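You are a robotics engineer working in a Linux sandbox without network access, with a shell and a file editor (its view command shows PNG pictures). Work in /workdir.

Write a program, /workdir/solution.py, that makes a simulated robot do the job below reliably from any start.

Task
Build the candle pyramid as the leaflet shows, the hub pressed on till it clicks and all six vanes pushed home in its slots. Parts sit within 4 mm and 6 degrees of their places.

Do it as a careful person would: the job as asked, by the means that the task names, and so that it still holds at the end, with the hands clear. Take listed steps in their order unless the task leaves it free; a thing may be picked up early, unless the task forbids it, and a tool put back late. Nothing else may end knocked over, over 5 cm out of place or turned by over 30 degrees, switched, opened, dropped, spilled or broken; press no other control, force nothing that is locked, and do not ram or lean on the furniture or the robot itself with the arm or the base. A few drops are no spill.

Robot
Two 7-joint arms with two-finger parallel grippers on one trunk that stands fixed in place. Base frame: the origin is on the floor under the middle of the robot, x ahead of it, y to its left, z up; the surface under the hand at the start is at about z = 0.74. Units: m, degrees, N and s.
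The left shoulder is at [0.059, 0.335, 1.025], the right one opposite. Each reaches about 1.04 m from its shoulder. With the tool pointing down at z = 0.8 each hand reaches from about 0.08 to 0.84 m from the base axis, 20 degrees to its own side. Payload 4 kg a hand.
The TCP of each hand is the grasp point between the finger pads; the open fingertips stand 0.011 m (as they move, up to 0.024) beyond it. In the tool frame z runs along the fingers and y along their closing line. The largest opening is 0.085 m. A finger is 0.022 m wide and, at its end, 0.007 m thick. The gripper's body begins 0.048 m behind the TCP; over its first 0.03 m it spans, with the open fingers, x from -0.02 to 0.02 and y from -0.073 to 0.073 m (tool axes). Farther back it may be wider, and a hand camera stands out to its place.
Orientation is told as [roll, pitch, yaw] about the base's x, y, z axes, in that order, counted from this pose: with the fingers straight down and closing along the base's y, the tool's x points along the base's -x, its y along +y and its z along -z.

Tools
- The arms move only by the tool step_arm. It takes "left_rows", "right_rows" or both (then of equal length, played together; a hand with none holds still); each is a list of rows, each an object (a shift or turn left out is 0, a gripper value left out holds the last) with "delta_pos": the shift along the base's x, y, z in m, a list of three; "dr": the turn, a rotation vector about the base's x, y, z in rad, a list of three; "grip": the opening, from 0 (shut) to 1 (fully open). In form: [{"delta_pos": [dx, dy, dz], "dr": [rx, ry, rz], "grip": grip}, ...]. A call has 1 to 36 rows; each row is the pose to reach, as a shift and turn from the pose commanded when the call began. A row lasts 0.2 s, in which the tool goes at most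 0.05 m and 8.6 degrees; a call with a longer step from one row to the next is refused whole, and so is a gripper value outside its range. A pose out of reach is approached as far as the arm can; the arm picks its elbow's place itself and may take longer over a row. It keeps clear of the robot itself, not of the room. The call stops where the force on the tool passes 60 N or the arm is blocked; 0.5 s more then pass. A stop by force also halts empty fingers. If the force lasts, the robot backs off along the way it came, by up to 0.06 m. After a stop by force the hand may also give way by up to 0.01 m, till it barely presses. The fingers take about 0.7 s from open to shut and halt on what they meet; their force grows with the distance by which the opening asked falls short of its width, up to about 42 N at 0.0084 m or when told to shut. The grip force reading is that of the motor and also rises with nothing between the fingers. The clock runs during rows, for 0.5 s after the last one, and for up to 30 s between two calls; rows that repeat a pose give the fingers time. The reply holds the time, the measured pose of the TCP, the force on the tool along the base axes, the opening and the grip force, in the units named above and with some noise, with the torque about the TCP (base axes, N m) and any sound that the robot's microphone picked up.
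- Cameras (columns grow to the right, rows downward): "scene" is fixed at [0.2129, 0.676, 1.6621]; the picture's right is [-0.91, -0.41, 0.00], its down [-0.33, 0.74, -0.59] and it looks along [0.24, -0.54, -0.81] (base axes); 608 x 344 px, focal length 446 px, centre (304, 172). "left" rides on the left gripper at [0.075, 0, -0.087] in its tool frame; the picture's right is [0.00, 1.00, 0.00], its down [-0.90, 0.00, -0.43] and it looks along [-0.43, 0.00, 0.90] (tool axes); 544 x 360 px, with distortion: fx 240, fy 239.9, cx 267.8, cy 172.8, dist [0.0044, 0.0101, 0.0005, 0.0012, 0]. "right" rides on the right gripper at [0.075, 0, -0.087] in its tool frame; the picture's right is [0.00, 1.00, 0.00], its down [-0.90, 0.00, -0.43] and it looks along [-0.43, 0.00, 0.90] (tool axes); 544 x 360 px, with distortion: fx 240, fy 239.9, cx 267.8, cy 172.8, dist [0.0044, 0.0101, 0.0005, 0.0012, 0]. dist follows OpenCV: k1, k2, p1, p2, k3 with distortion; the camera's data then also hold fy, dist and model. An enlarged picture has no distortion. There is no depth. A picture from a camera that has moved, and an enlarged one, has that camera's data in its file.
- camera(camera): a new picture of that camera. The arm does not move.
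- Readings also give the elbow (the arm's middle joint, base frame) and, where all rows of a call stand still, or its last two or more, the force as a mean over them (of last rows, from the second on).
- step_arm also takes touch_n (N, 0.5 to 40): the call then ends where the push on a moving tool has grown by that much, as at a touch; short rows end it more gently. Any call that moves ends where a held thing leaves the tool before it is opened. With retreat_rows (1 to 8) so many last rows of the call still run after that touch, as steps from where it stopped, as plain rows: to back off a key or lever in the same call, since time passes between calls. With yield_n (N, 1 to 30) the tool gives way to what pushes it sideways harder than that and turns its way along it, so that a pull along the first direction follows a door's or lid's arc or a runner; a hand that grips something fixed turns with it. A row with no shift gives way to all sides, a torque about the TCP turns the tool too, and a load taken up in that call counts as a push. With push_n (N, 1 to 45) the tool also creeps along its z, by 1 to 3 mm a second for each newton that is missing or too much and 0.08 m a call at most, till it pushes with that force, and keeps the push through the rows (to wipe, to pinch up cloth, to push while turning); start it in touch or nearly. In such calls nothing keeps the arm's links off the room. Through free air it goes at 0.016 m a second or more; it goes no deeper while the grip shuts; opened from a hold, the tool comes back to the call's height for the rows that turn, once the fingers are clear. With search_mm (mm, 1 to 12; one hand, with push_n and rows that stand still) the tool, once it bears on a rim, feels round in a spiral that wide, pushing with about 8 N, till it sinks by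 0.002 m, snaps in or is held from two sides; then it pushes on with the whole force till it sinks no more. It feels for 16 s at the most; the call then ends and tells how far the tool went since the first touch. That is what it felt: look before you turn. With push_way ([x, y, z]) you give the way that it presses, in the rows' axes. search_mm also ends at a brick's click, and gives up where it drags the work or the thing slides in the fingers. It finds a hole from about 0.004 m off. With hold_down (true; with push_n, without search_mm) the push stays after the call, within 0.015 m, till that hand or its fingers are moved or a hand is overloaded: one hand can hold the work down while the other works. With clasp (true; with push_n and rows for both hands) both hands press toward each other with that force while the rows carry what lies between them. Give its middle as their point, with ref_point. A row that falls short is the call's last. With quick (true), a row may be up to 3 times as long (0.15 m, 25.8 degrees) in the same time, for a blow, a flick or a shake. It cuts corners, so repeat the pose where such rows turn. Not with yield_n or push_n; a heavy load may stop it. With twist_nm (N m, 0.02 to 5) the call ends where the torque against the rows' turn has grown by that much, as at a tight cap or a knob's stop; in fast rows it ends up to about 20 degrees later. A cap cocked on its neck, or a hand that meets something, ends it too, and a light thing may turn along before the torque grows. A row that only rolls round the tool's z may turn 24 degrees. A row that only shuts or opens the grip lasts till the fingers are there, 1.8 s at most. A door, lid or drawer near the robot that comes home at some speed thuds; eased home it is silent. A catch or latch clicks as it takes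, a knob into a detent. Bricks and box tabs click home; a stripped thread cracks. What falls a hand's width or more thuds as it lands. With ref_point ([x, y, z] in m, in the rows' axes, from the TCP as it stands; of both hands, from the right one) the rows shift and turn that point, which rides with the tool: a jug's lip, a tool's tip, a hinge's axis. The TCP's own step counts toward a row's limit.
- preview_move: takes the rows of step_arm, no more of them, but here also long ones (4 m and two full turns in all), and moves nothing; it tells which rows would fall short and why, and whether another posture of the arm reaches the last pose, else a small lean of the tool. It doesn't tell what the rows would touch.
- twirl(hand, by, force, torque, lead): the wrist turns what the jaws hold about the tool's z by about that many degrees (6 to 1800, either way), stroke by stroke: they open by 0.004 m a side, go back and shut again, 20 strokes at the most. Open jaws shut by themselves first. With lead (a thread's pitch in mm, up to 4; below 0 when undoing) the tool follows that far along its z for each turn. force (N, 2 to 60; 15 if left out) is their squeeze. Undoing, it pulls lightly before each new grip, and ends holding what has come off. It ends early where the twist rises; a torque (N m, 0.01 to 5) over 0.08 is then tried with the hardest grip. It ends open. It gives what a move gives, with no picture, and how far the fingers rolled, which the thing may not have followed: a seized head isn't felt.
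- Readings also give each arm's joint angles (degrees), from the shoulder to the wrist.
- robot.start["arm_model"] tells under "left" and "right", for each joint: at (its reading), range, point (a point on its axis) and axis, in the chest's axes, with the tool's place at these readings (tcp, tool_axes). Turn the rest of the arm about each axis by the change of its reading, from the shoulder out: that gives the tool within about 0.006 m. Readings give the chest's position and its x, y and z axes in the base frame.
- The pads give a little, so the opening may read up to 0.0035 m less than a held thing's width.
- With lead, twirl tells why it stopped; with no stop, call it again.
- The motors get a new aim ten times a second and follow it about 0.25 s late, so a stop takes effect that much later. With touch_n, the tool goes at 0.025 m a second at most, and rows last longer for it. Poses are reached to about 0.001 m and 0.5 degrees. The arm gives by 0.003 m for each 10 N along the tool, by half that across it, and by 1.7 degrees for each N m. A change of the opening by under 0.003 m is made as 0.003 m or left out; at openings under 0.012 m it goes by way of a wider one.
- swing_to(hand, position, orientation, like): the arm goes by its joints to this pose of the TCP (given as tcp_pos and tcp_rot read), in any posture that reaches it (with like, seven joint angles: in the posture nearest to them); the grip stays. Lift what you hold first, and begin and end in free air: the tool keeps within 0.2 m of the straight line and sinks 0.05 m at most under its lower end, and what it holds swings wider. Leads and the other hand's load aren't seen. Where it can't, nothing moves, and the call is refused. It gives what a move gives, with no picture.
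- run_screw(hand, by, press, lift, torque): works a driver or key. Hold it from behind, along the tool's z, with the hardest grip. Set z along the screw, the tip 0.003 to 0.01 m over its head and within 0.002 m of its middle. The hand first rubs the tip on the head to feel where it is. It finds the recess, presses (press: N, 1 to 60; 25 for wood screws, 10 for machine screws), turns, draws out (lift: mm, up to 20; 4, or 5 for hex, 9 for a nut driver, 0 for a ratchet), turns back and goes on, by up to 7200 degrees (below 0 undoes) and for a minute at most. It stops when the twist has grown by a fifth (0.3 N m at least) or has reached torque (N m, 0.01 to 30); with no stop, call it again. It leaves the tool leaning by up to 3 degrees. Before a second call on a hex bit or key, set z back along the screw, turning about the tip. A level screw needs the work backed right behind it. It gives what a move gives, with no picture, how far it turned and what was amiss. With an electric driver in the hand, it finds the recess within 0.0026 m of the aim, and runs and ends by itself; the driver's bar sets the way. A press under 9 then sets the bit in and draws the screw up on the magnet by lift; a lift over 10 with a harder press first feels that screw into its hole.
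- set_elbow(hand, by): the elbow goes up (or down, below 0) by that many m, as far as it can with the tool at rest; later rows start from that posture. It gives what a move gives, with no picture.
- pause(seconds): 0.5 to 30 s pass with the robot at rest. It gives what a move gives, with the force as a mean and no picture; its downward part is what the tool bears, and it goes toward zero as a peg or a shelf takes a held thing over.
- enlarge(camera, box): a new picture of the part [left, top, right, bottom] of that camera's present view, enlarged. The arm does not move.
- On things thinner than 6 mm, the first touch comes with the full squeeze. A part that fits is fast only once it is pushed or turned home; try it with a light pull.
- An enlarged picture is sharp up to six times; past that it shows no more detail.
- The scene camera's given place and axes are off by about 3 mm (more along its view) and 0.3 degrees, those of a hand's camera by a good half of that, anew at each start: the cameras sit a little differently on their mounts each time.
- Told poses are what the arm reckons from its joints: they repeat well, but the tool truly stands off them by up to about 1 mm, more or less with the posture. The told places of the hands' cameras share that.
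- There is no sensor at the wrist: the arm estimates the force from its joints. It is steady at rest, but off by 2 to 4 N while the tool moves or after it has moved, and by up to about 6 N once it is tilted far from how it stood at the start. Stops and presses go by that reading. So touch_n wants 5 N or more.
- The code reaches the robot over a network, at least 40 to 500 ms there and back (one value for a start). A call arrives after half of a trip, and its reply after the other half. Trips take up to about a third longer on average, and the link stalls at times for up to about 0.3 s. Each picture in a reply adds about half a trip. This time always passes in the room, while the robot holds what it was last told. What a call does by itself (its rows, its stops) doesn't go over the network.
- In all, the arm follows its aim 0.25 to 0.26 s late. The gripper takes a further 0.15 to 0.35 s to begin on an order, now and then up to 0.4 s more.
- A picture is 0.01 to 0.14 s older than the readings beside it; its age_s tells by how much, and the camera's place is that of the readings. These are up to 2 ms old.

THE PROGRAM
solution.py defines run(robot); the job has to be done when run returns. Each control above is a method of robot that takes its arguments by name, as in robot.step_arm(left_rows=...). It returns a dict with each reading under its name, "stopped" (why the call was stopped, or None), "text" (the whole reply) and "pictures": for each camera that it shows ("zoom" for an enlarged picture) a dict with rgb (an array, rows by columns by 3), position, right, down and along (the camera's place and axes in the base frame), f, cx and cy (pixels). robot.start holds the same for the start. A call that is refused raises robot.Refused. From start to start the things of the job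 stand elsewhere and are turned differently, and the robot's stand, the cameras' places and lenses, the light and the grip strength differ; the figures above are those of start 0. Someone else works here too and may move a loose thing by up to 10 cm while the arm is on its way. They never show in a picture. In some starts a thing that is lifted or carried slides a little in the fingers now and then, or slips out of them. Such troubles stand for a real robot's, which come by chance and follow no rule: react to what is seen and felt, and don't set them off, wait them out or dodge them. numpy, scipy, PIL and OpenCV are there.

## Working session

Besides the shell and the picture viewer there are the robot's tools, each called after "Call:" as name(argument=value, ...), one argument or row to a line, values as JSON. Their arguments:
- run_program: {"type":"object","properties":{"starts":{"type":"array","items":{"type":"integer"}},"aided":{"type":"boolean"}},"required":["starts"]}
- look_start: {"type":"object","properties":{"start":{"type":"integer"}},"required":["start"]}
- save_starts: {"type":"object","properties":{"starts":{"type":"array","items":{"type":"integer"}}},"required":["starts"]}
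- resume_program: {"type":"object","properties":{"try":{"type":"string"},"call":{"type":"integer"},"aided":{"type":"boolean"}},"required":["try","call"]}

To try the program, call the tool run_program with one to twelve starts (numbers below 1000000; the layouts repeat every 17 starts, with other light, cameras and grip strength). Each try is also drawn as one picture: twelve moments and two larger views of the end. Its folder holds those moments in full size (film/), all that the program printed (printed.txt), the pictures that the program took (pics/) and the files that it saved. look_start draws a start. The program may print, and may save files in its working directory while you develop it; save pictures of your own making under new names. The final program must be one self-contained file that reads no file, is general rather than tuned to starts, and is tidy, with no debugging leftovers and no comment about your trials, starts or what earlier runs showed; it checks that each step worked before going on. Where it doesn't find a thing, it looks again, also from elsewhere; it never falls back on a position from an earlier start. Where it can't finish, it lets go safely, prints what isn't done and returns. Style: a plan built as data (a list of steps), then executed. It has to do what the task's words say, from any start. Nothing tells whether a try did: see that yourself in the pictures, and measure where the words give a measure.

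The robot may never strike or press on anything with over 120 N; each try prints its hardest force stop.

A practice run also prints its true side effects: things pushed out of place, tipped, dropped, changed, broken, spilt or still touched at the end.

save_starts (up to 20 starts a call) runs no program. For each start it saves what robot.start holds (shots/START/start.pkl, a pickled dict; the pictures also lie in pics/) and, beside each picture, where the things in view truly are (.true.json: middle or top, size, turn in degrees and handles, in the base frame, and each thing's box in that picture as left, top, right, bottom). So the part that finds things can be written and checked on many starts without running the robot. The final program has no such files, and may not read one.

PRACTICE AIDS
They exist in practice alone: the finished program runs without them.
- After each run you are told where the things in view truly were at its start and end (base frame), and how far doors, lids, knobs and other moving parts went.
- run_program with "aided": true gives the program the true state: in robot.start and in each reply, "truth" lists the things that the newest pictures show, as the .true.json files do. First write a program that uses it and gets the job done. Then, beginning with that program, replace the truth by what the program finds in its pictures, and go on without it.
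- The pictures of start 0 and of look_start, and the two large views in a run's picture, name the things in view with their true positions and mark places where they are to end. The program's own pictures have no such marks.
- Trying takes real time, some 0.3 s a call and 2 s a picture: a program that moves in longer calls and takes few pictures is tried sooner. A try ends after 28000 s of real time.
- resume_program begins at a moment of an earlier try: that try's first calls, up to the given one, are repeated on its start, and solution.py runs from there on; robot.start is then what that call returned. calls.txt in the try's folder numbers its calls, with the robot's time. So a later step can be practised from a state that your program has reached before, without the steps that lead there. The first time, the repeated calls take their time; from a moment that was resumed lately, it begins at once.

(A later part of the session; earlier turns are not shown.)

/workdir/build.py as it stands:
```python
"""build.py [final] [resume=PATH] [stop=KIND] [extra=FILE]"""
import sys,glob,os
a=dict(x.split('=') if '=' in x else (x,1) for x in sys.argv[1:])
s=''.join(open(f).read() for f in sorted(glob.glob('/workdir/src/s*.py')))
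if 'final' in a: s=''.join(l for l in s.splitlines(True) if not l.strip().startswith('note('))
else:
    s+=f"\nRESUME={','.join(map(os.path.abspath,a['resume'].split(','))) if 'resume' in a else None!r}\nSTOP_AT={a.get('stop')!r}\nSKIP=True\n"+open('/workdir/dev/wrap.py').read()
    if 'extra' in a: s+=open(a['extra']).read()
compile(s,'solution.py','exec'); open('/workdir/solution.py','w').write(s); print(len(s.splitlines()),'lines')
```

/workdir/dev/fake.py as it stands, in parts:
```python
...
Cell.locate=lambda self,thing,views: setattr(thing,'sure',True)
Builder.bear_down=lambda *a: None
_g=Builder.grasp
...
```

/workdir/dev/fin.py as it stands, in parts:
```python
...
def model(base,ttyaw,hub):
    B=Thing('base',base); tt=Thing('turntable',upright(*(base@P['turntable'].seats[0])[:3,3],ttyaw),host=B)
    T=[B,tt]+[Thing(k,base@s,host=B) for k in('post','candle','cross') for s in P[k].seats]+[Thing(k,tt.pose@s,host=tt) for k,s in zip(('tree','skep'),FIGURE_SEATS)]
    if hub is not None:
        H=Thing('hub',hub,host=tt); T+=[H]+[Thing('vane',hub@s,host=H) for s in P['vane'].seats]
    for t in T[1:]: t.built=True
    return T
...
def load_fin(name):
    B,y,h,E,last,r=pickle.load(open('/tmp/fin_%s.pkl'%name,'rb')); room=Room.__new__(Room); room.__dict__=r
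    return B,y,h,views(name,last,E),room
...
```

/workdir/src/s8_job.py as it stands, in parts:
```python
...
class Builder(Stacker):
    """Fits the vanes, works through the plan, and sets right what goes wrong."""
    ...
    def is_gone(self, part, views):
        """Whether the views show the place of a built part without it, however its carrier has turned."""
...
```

```bash
cd /workdir && sed -n 300,456p src/s8_job.py; grep -n "def has_its_colour" -A22 src/s4_search.py
```

```text
            if "snap" in self.heard if step.kind == "hub" else (arm.pose - tool)[2, 3] < 0.001:
                break
        self.slide(arm, moved(place, UP * (arm.pose - place)[2, 3]))
        if step.kind == "hub" and "snap" not in self.heard:
            self.flaws.append("the hub's click")
        return feel or step.kind == "hub" or (arm.pose - tool)[2, 3] < 0.0035

    def has_entered(self, arm, seat):
        """Whether the held part is clearly seen in its seat, so that it will stand when it is let go."""
        part, loose = arm.held, freedom([1.5] * 3, [1.5, 6, 1.5], backed(arm.pose, -0.012))
        match = fit(part.shape, part.pose, [self.look(arm, part.corners())], loose, self.without(part), 0.007)
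        return match.quality > (SEEN + WELL_SEEN) / 2 and length((match.pose - seat)[:3, 3]) < 0.0035

    def build_in(self, arm, step):
        """Sets the held part into a seat from above, lets go, and checks that it sits there."""
        part, host = arm.held, self.first(step.host)
        for attempt in range(4):
            seat = self.bring(arm, step, *self.choices(step, part), lambda seat, again: self.sight(arm, host, seat, again or attempt % 2))
            if self.lower(arm, step, seat, feel=attempt > 0) and (step.pushes or self.has_entered(arm, host.pose @ seat)):
                break
            self.slide(arm, moved(arm.pose, UP * (step.depth + step.hover - (part.pose - host.pose @ seat)[2, 3])), stride=0.008)
        else:
            raise Trouble(f"the {step.kind} does not go into its seat")
        self.let_go(arm)
        views = [self.look(arm, part.corners())]
        part.pose = host.pose @ seat
        loose = freedom([0.7, 0.7, 2], [1.5, 1.5, 2], part.pose)
        part.sure = self.measure(part, views, loose) or self.measure(part, self.look_round(part, 0.01), loose)
        note("left at", show(inverse(host.pose @ seat) @ part.pose))
        if not part.sure:
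            raise Trouble(f"the {step.kind} does not sit in its seat")
        part.host, part.built = host, True


class Builder(Stacker):
    """Fits the vanes, works through the plan, and sets right what goes wrong."""

    def __init__(self, robot):
        super().__init__(robot)
        self.anchor, self.unladen, self.aside, self.flaws, self.second_tries = None, 0.0, 0.3 * MM, [], []

    def gauge_hub(self, views, loose, strays=(0.006,)):
        """Measures the hub. Where it stands farther out than the shaft's play lets it, the base has slid."""
        hub, base, before = self.first("hub"), self.first("base"), self.first("hub").pose
        if not self.measure(hub, views, loose, 0.007, shifted_about(before, *strays)):
            base.sure = False
            raise Trouble("the hub is not where it was")
        pose, off = hub.pose, (hub.pose - self.first("cross").pose)[:3, 3] * [1, 1, 0]
        self.relocate(hub, before)
        self.relocate(base, moved(base.pose, unit(off) * max(length(off) - SHAFT_PLAY * MM, 0)))
        self.turn_rotor_to(pose)

    def gauge_rotor(self, arm):
        """Measures the hub with the vanes that it has, however it has turned."""
        hub, *vanes = self.rotor()
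        self.relocate(hub, upright(*hub.pose[:3, 3], heading(hub.pose[:3, 0])))
        views = [self.look(arm, carry(hub.pose, [(x, y, 0.013) for x, y in ring(0.12 if vanes else 0.04, 12)]))]
        self.gauge_hub(views, freedom([2, 2, 0.5], [0.5, 0.5, 1], hub.pose), (0.006, 0.014, 0.022))
        if vanes:
            self.turn_rotor_to(hub.pose @ turn("z", self.turn_of_blades(views)))
        else:
            loose = freedom([0.5] * 3, [0.5, 0.5, 2.5], hub.pose)
            fits = [fit(TURNS["hub"][0], hub.pose @ turn("z", yaw), views, loose, self.without(hub), 0.003) for yaw in range(-30, 30, 6)]
            self.turn_rotor_to(max(fits, key=lambda match: max(match.quality - 0.25, 0.01) * match.count).pose)

    def turn_of_blades(self, views):
        """Looks for a vane all round the hub, and returns the turn that lays those of the model on those that are seen."""
        hub, *vanes = self.rotor()
        first, yaws = heading(vanes[0].pose[:3, 0]), np.arange(-180, 180, 6)
        poses = [hub.pose @ turn("z", yaw) @ inverse(hub.pose) @ vanes[0].pose for yaw in yaws]
        fits = [fit(vanes[0].shape, pose, views, freedom([0.7] * 3, [1, 2.2, 2.2], pose), self.without(*vanes), 0.007) for pose in poses]
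        worth = np.array([(match.quality - 0.25) * match.count for match in fits])
        errors = np.array([wrapped(heading(match.pose[:3, 0]) - first - yaw) for match, yaw in zip(fits, yaws)])
        slots = (np.arange(len(yaws))[:, None] + [round((heading(vane.pose[:3, 0]) - first) / 6) for vane in vanes]) % len(yaws)
        best = np.argmax(worth[slots].sum(axis=1) - np.minimum(abs(yaws), 60) / 12)
        return yaws[best] + np.average(errors[slots[best]], weights=worth[slots[best]].clip(0.01))

    def turn_rotor_to(self, pose):
        """Moves the hub in the model, and turns the turntable along."""
        hub, turntable = self.first("hub"), self.first("turntable")
        self.relocate(turntable, turntable.pose @ turn("z", heading(pose[:3, 0]) - heading(hub.pose[:3, 0])))
        self.relocate(hub, pose)

    def take_knob(self, arm, hold):
        """Brings the open fingers round the hub's knob."""
        hub = self.first("hub")
        offset = hold[:3, 3] - hub.pose[:3, 3]
        self.set_fingers(arm, KNOB + ROOM_TO_GRASP)
        self.travel(arm, backed(hold, 0.06))
        self.gauge_rotor(arm)
        hold = moved(hold, hub.pose[:3, 3] + offset - hold[:3, 3])
        self.slide(arm, backed(hold, 0.03))
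        if self.slide(arm, hold, touch_n=8) and (arm.pose - hold)[2, 3] > 0.003:
            raise Trouble("something is in the way of the fingers at the hub")

    def turn_rotor(self, arm, degrees):
        """Turns the hub by its knob, stroke by stroke, and leaves the open fingers as they stood."""
        hub, rest, strokes = self.first("hub"), arm.pose, int(np.ceil(abs(degrees) / 65)) * (abs(degrees) > 3)
        axis = shift(*hub.pose[:3, 3])

        def arc(first, last):
            yaws = np.linspace(first, last, int(abs(last - first) / 6.5) + 2)[1:]
            return [axis @ turn("z", yaw) @ inverse(axis) @ rest for yaw in yaws]

        yaw, stroke = 0, degrees / max(strokes, 1)
        first = -stroke if arm.follow(arm.joints, arc(0, -stroke)) else 0
        for _ in range(strokes):
            self.step({arm: arc(yaw, first)})
            self.set_fingers(arm, KNOB - 0.003)
            self.step({arm: arc(first, first + stroke)})
            self.turn_rotor_to(hub.pose @ turn("z", stroke))
            self.set_fingers(arm, KNOB + ROOM_TO_LET_GO)
            yaw = first + stroke
        self.step({arm: arc(yaw, 0)})

    def sight_hub(self, vane):
        """Measures the hub in a picture of each hand, and returns these."""
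        hub = self.first("hub")
        views = [self.look(arm, np.r_[hub.corners(), vane.corners()]) for arm in self.arms]
        self.gauge_hub(views, freedom([2, 2, 1], [1, 1, 3], hub.pose))
        return views

    def standing_out(self, vane, seat):
        """Measures how far a vane that is at its slot, or in it, is from home. One that is let go shows how the hub is turned."""
        views, hub, best = self.sight_hub(vane), self.first("hub"), None
        for yaw in (0, -5, 5, -10, 10, -15, 15) if vane.built else (0,):
            for out in (0, 6, 12, 18) if not best or best.quality < WELL_SEEN else ():
                pose = hub.pose @ turn("z", yaw) @ seat @ shift(out * MM)
                match = fit(vane.shape, pose, views, freedom([2.5, 1, 1], [2, 3, 3], pose @ shift(0.01)), self.without(vane), 0.01)
                best = match if not best or match.quality > best.quality else best
        if best.quality < SEEN:
            raise Trouble("the vane is not at its slot")
        if vane.built:
            self.turn_rotor_to(hub.pose @ turn("z", heading(best.pose[:3, 0]) - heading((hub.pose @ seat)[:3, 0])))
        self.relocate(vane, best.pose)
        note("vane rel", (inverse(hub.pose @ seat) @ vane.pose)[:3, 3] / MM, np.degrees(between(np.eye(4), inverse(hub.pose @ seat) @ vane.pose)[1]), "%.2f" % best.quality, "yaw %.1f" % heading(hub.pose[:3, 0]))
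        return (inverse(hub.pose @ seat) @ vane.pose)[0, 3]

    def strayed(self, holder):
        """How far to the side the hand on the hub is from where it took hold."""
        return (holder.pose - self.anchor)[:3, 3] * [1, 1, 0]

    def bear_down(self, holder, force):
        """Has the hand on the hub press down that hard."""
        for _ in range(3):
            missing = np.clip(force - (holder.force[2] - self.unladen), -20, 20)
            if abs(missing) > 5:
                self.step({holder: [moved(holder.pose, -UP * missing * 0.45 * MM * share) for share in (0.25, 0.5, 0.75, 1)]})

    def press(self, arm, goal, way, limit):
        """Drives a hand toward the goal till it pushes that hard, while the other one keeps the hub in its place.

        Both arms give under the push, so they are steered against that, and are then let back together.
        The pushing hand yields to a force from the side. Returns the push that was reached.
        """
        holder, calm = self.other(arm), arm.force
        rest, given = holder.pose, {hand: np.zeros(6) for hand in self.arms}
95:def has_its_colour(shape, pose, views, maps, others):
96-    """For each spot of a shape's main colour that faces a camera unhidden, whether that colour's map bears it out."""
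97-    points, normals, colours = shape.surface(0.003)
98-    main = colours == shape.solids[0].colour
99-    spots, normals, found = carry(pose, points[main]), normals[main] @ pose[:3, :3].T, []
100-    for view, table in zip(views, maps):
101-        eye, pixels = view.camera[:3, 3], view.project(spots)[0]
102-        facing = np.sum(normals * unit(eye - spots), axis=1) > 0.5
103-        u, v = np.rint(pixels[facing & view.contains(pixels, 1) & ~hidden(spots, eye, [*view.hands, *others])] + 1).astype(int).T
104-        found.extend(table[v, u] > 0)
105-    return found
106-
107-
108-class Pattern:
109-    """The coloured surface of one or more shapes, as a few weighted points."""
110-
111-    def __init__(self, members, rng):
112-        found = [(shape.surface(min(0.008, shape.reach / 14)), pose) for shape, pose in members]
113-        points = np.concatenate([carry(pose, part[0]) for part, pose in found])
114-        normals = np.concatenate([part[1] @ pose[:3, :3].T for part, pose in found])
115-        colours = np.concatenate([part[2] for part, _ in found])
116-        self.colours = [name for name in COLOURS if np.sum(colours == name) > 12]
117-        groups = [rng.permutation(np.flatnonzero(colours == name))[:200 // len(self.colours)] for name in self.colours]
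```

```bash
cd /workdir && diff -r /tmp/src_049 src; grep -n "def look_round" -A22 src/s6_cell.py; grep -n "def peer" -A32 src/s6_cell.py; grep -n "def spot" -A30 src/s6_cell.py
```

```text
diff -r /tmp/src_049/s4_search.py src/s4_search.py
94a95,107
> def has_its_colour(shape, pose, views, maps, others):
>     """For each spot of a shape's main colour that faces a camera unhidden, whether that colour's map bears it out."""
>     points, normals, colours = shape.surface(0.003)
>     main = colours == shape.solids[0].colour
>     spots, normals, found = carry(pose, points[main]), normals[main] @ pose[:3, :3].T, []
>     for view, table in zip(views, maps):
>         eye, pixels = view.camera[:3, 3], view.project(spots)[0]
>         facing = np.sum(normals * unit(eye - spots), axis=1) > 0.5
>         u, v = np.rint(pixels[facing & view.contains(pixels, 1) & ~hidden(spots, eye, [*view.hands, *others])] + 1).astype(int).T
>         found.extend(table[v, u] > 0)
>     return found
> 
> 
diff -r /tmp/src_049/s7_plan.py src/s7_plan.py
60c60,61
< PUSHERS = [by_faces(VANE_LENGTH, 0, slope).pose @ shift(-10.5 * MM, 0, -13 * MM) for slope in (81, 77, 72, 66, 60, 50)]
---
> # The end meets them a little off their middle, toward which it moves as the arm gives.
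> PUSHERS = [by_faces(VANE_LENGTH, 0, slope).pose @ shift(-10.5 * MM, 2 * MM, -13 * MM) for slope in (81, 77, 72, 66, 60, 50)]
diff -r /tmp/src_049/s8_job.py src/s8_job.py
596c596
<         for part in [thing for thing in self.things if thing.kind in kinds and views]:
---
>         for part in [thing for thing in self.things if thing.kind in kinds and thing.built and views]:
603c603
<         axis = part.host.pose
---
>         axis, maps = part.host.pose, [evidence(view, self.room, [part.shape.solids[0].colour], ())[0] for view in views]
605,608c605,607
<             pose = axis @ turn("z", yaw) @ inverse(axis) @ part.pose
<             match = fit(part.shape, pose, views, freedom([2] * 3, [2] * 3, pose), self.without(part), 0.007)
<             note("audit", part.kind, yaw, "%.2f" % match.quality, match.count)
<             if match.quality > 0.27 or match.count < 60:
---
>             found = has_its_colour(part.shape, axis @ turn("z", yaw) @ inverse(axis) @ part.pose, views, maps, self.without(part))
>             note("audit", part.kind, yaw, sum(found), len(found))
>             if len(found) < 20 or np.mean(found) > 0.35:
618a618,621
>     def is_open(self, step):
>         """Whether the hands can still get at the step's seats."""
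>         return not any(step.kind in later.closes_in and later.kind not in [left.kind for left in self.to_do()] for later in PLAN)
> 
674c677
<             steps, stage = self.to_do(), self.stage()
---
>             steps, stage = list(filter(self.is_open, self.to_do())), self.stage()
206:    def look_round(self, thing, margin, earlier=()):
207-        """The earlier views of a thing and two more, by the nearest hand that is free."""
208-        arm = min((arm for arm in self.arms if not arm.held), key=lambda arm: length(arm.points[1] - thing.middle()))
209-        self.park(self.other(arm))
210-        views = self.peer(arm, thing, margin, self.peer(arm, thing, margin, earlier))
211-        if not views:
212-            raise Trouble(f"no camera gets near the {thing.kind}")
213-        return views
214-
215-    def overview(self):
216-        """Wide views of the whole table by each hand that is free, from other places each time."""
217-        views, scatter = [], min(self.overviews, 2) / 2 * np.array([0.07, 0.08, 0.02, 25, 8])
218-        self.overviews += 1
219-        for arm in self.arms:
220-            self.park(arm)
221-        for arm in self.arms:
222-            if not arm.held:
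223-                self.set_fingers(arm, WIDEST)
224-                for place in SURVEY:
225-                    places = [place + scatter * share * self.rng.uniform(-1, 1, 5) for share in (1, 1, 0.5, 0)]
226-                    views += self.look_from(arm, [overhead(arm, *place) for place in places])
227-                self.park(arm)
228-        return views
188:    def peer(self, arm, thing, margin, earlier):
189-        """The earlier views of a thing and a close one from another side, if the camera can get there."""
190-        middle, partner = thing.middle(), self.other(arm)
191-        distances = np.array([0.17, 0.24, 0.32]) + thing.shape.reach
192-        poses = np.array([self.aimed(arm, middle, *setting)
193-                          for setting in itertools.product(distances, range(0, 360, 30), (-25, -5, 45, 70))])
194-        eyes = (poses @ arm.mount)[:, :3, 3]
195-        costs = arm.strain(poses) + 5 * np.linalg.norm(eyes - middle, axis=1)
196-        costs += [length(between(arm.pose, pose)[1]) / 3 for pose in poses] + self.rng.uniform(0, min(self.failures, 2), len(poses))
197-        costs += 100 * (clearance(arm.outline(), self.things, partner.body())(poses) < 0.022)
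198-        for view in earlier:
199-            costs += 8 * (unit(eyes - middle) @ unit(view.camera[:3, 3] - middle) - 0.75).clip(0) / 0.25
200-        spots = carry(thing.pose, thing.shape.surface(thing.shape.reach / 3)[0])
201-        screens = self.without(thing) + [Thing("hand", partner.pose, hand_shape(partner.opening))]
202-        order = sorted(np.argsort(costs)[:40], key=lambda k: costs[k] + 4 * hidden(spots, eyes[k], screens).mean())
203-        around = np.concatenate([thing.corners() + offset for offset in np.r_[np.eye(3), -np.eye(3)] * margin])
204-        return [*earlier, *self.look_from(arm, poses[order[:12]], around)]
205-
206-    def look_round(self, thing, margin, earlier=()):
207-        """The earlier views of a thing and two more, by the nearest hand that is free."""
208-        arm = min((arm for arm in self.arms if not arm.held), key=lambda arm: length(arm.points[1] - thing.middle()))
209-        self.park(self.other(arm))
210-        views = self.peer(arm, thing, margin, self.peer(arm, thing, margin, earlier))
211-        if not views:
212-            raise Trouble(f"no camera gets near the {thing.kind}")
213-        return views
214-
215-    def overview(self):
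216-        """Wide views of the whole table by each hand that is free, from other places each time."""
217-        views, scatter = [], min(self.overviews, 2) / 2 * np.array([0.07, 0.08, 0.02, 25, 8])
218-        self.overviews += 1
219-        for arm in self.arms:
220-            self.park(arm)
269:    def spot(self, kind, views):
270-        """Adds a thing of a kind that the views show and that is not known yet, with what is kept on it."""
271-        thing = Thing(kind, np.eye(4))
272-        self.things += [Thing(name, pose, host=thing) for name, pose in KEPT.get(kind, ())]
273-        self.locate(thing, views)
274-        self.things.append(thing)
275-
276-    def inspect(self, thing):
277-        """Finds out from close by how a loose thing lies. One that is not there is struck from the model."""
278-        views, others = [], self.without(thing)
279-        for _ in range(2):
280-            views = self.look_round(thing, 0.025, views)
281-            guesses = search(thing.kind, views, self.room, others)
282-            match = identify(thing.kind, guesses[:1] + [thing.pose] + guesses[1:], views, others)
283-            if not guesses or match.quality >= WELL_SEEN:
284-                break
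285-            thing.pose = match.pose
286-        if match.quality < (SEEN - min(self.failures, 6) / 100 if guesses else WELL_SEEN):
287-            self.things.remove(thing)
288-            self.decoys = self.decoys[-2:] + [thing]
289-            raise Trouble(f"the {thing.kind} is not where it seemed to be")
290-        if length(match.pose[:3, 3] - thing.pose[:3, 3]) > 0.01:
291-            thing.host = None
292-        thing.pose, thing.sure = match.pose, True
293-
294-    def calibrate(self, views):
295-        """Finds each camera's error on its mount from looks at the base, and corrects the views for it."""
296-        base, looks = self.first("base"), {}
297-        for arm in self.arms:
298-            looks[arm.side] = []
299-            for yaw, lean in CALIBRATION:
```

```bash
cd /workdir/dev && grep -q "Builder.is_gone" fake.py || sed -i 's/^Builder.bear_down=lambda \*a: None/Builder.bear_down=lambda *a: None\nBuilder.is_gone=lambda *a: False/' fake.py
cat > fin3.py <<'EOF'
from fin import *
def three(name):
    B,y,h,W,room=load_fin(name)
    b=Builder.__new__(Builder); b.room=room; b.things=model(B,y,h); b.arms=[]
    t0=time.time()
    print(name,[t.kind for t in b.things if t.kind in('tree','skep','candle','vane','post') and b.is_gone(t,W)],'%.1fs'%(time.time()-t0),flush=True)
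with Pool(2) as p: p.map(three,sys.argv[1:])
EOF
head -20 ov.py; ls /tmp/fin_*; timeout 500 python3 fin3.py $(ls /tmp/fin_049*.pkl | sed 's/.*fin_//;s/.pkl//') 2>&1 | tail -20
```

```text
"""ov.py RUN [calls or kinds...]: overlays of logged fits -> pics/m.png"""
from lib import *
from PIL import Image
_ix={}
def pic_of(run,d):
    if run not in _ix:
        F=sorted(glob.glob(run+'/pics/*_zoom.json'),key=lambda f:int(os.path.basename(f).split('_')[0])); J=[json.load(open(f)) for f in F]
        _ix[run]=F,np.array([[*(np.array(j['position'])*1e4),j['f'],j['cx'],j['cy']] for j in J])
    F,A=_ix[run]; k=np.abs(A-[*(d['told'][:3,3]*1e4),d['f'],*(d['centre']+.5)]).sum(1).argmin()
    return np.array(Image.open(F[k][:-4]+'png').convert('RGB'))
def views_of(run,f):
    out=[]
    for d in f['views']:
        rgb=pic_of(run,d)
        T=d['told']; v=View(dict(rgb=rgb,position=T[:3,3],right=T[:3,0],down=T[:3,1],along=T[:3,2],f=d['f'],cx=d['centre'][0]+.5,cy=d['centre'][1]+.5),d['side'],np.eye(4),[Thing('hand',p,hand_shape(o)) for p,o in d.get('hands') or [(d['tool'],d['opening'])]]); v.camera=d['camera']; v.n=d['n']; out.append(v)
    return out
def fits(run): return pickle.load(open(run+'/fits.pkl','rb'))
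def others_of(f): return [Thing(k,p) for k,p in f['others']]
if __name__=='__main__':
    run='/workdir/runs/'+sys.argv[1]; ims=[]; cols=3
/tmp/fin_049_start119.pkl
/tmp/fin_049_start120.pkl
/tmp/fin_049_start122.pkl
/tmp/fin_049_start126.pkl
/tmp/fin_049_start128.pkl
/tmp/fin_049_start129.pkl
/tmp/fin_049_start131.pkl
/tmp/fin_049_start135.pkl
/tmp/fin_049_start139.pkl
/tmp/fin_049_start144.pkl
/tmp/fin_049_start147.pkl
/tmp/fin_049_start149.pkl
049_start122 [] 1.1s
049_start119 [] 1.1s
049_start126 [] 1.1s
049_start120 [] 1.1s
049_start131 [] 1.1s
049_start128 [] 1.1s
049_start135 [] 1.1s
049_start129 [] 1.1s
049_start147 [] 1.1s
049_start139 ['skep'] 1.2s
049_start149 [] 1.1s
049_start144 [] 1.1s
```

```bash
cd /workdir/dev && timeout 560 python3 fake.py L3 L5 2>&1 | tail -20
```

```text
L3 ok sim 1803s cpu 49s grasps 20
L5 ok sim 1769s cpu 54s grasps 19
```

```bash
cd /workdir && python3 build.py final && cp solution.py dev/solution_055.py && rm -rf /tmp/src_055 && cp -r src /tmp/src_055 && python3 -m pyflakes solution.py 2>&1 | head; grep -n "note(\|open(\|pickle\|print(" solution.py; awk 'length>140' solution.py | wc -l; python3 -c "import solution; print('ok')"
```

```text
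2559 lines
python3.13: No module named pyflakes
2464:    def is_open(self, step):
2543:        print(f"Given up: {trouble}.")
2559:        print("Not done:", ", ".join([f"{count} x {kind}" for kind, count in left.items()] + flaws))
0
ok
```

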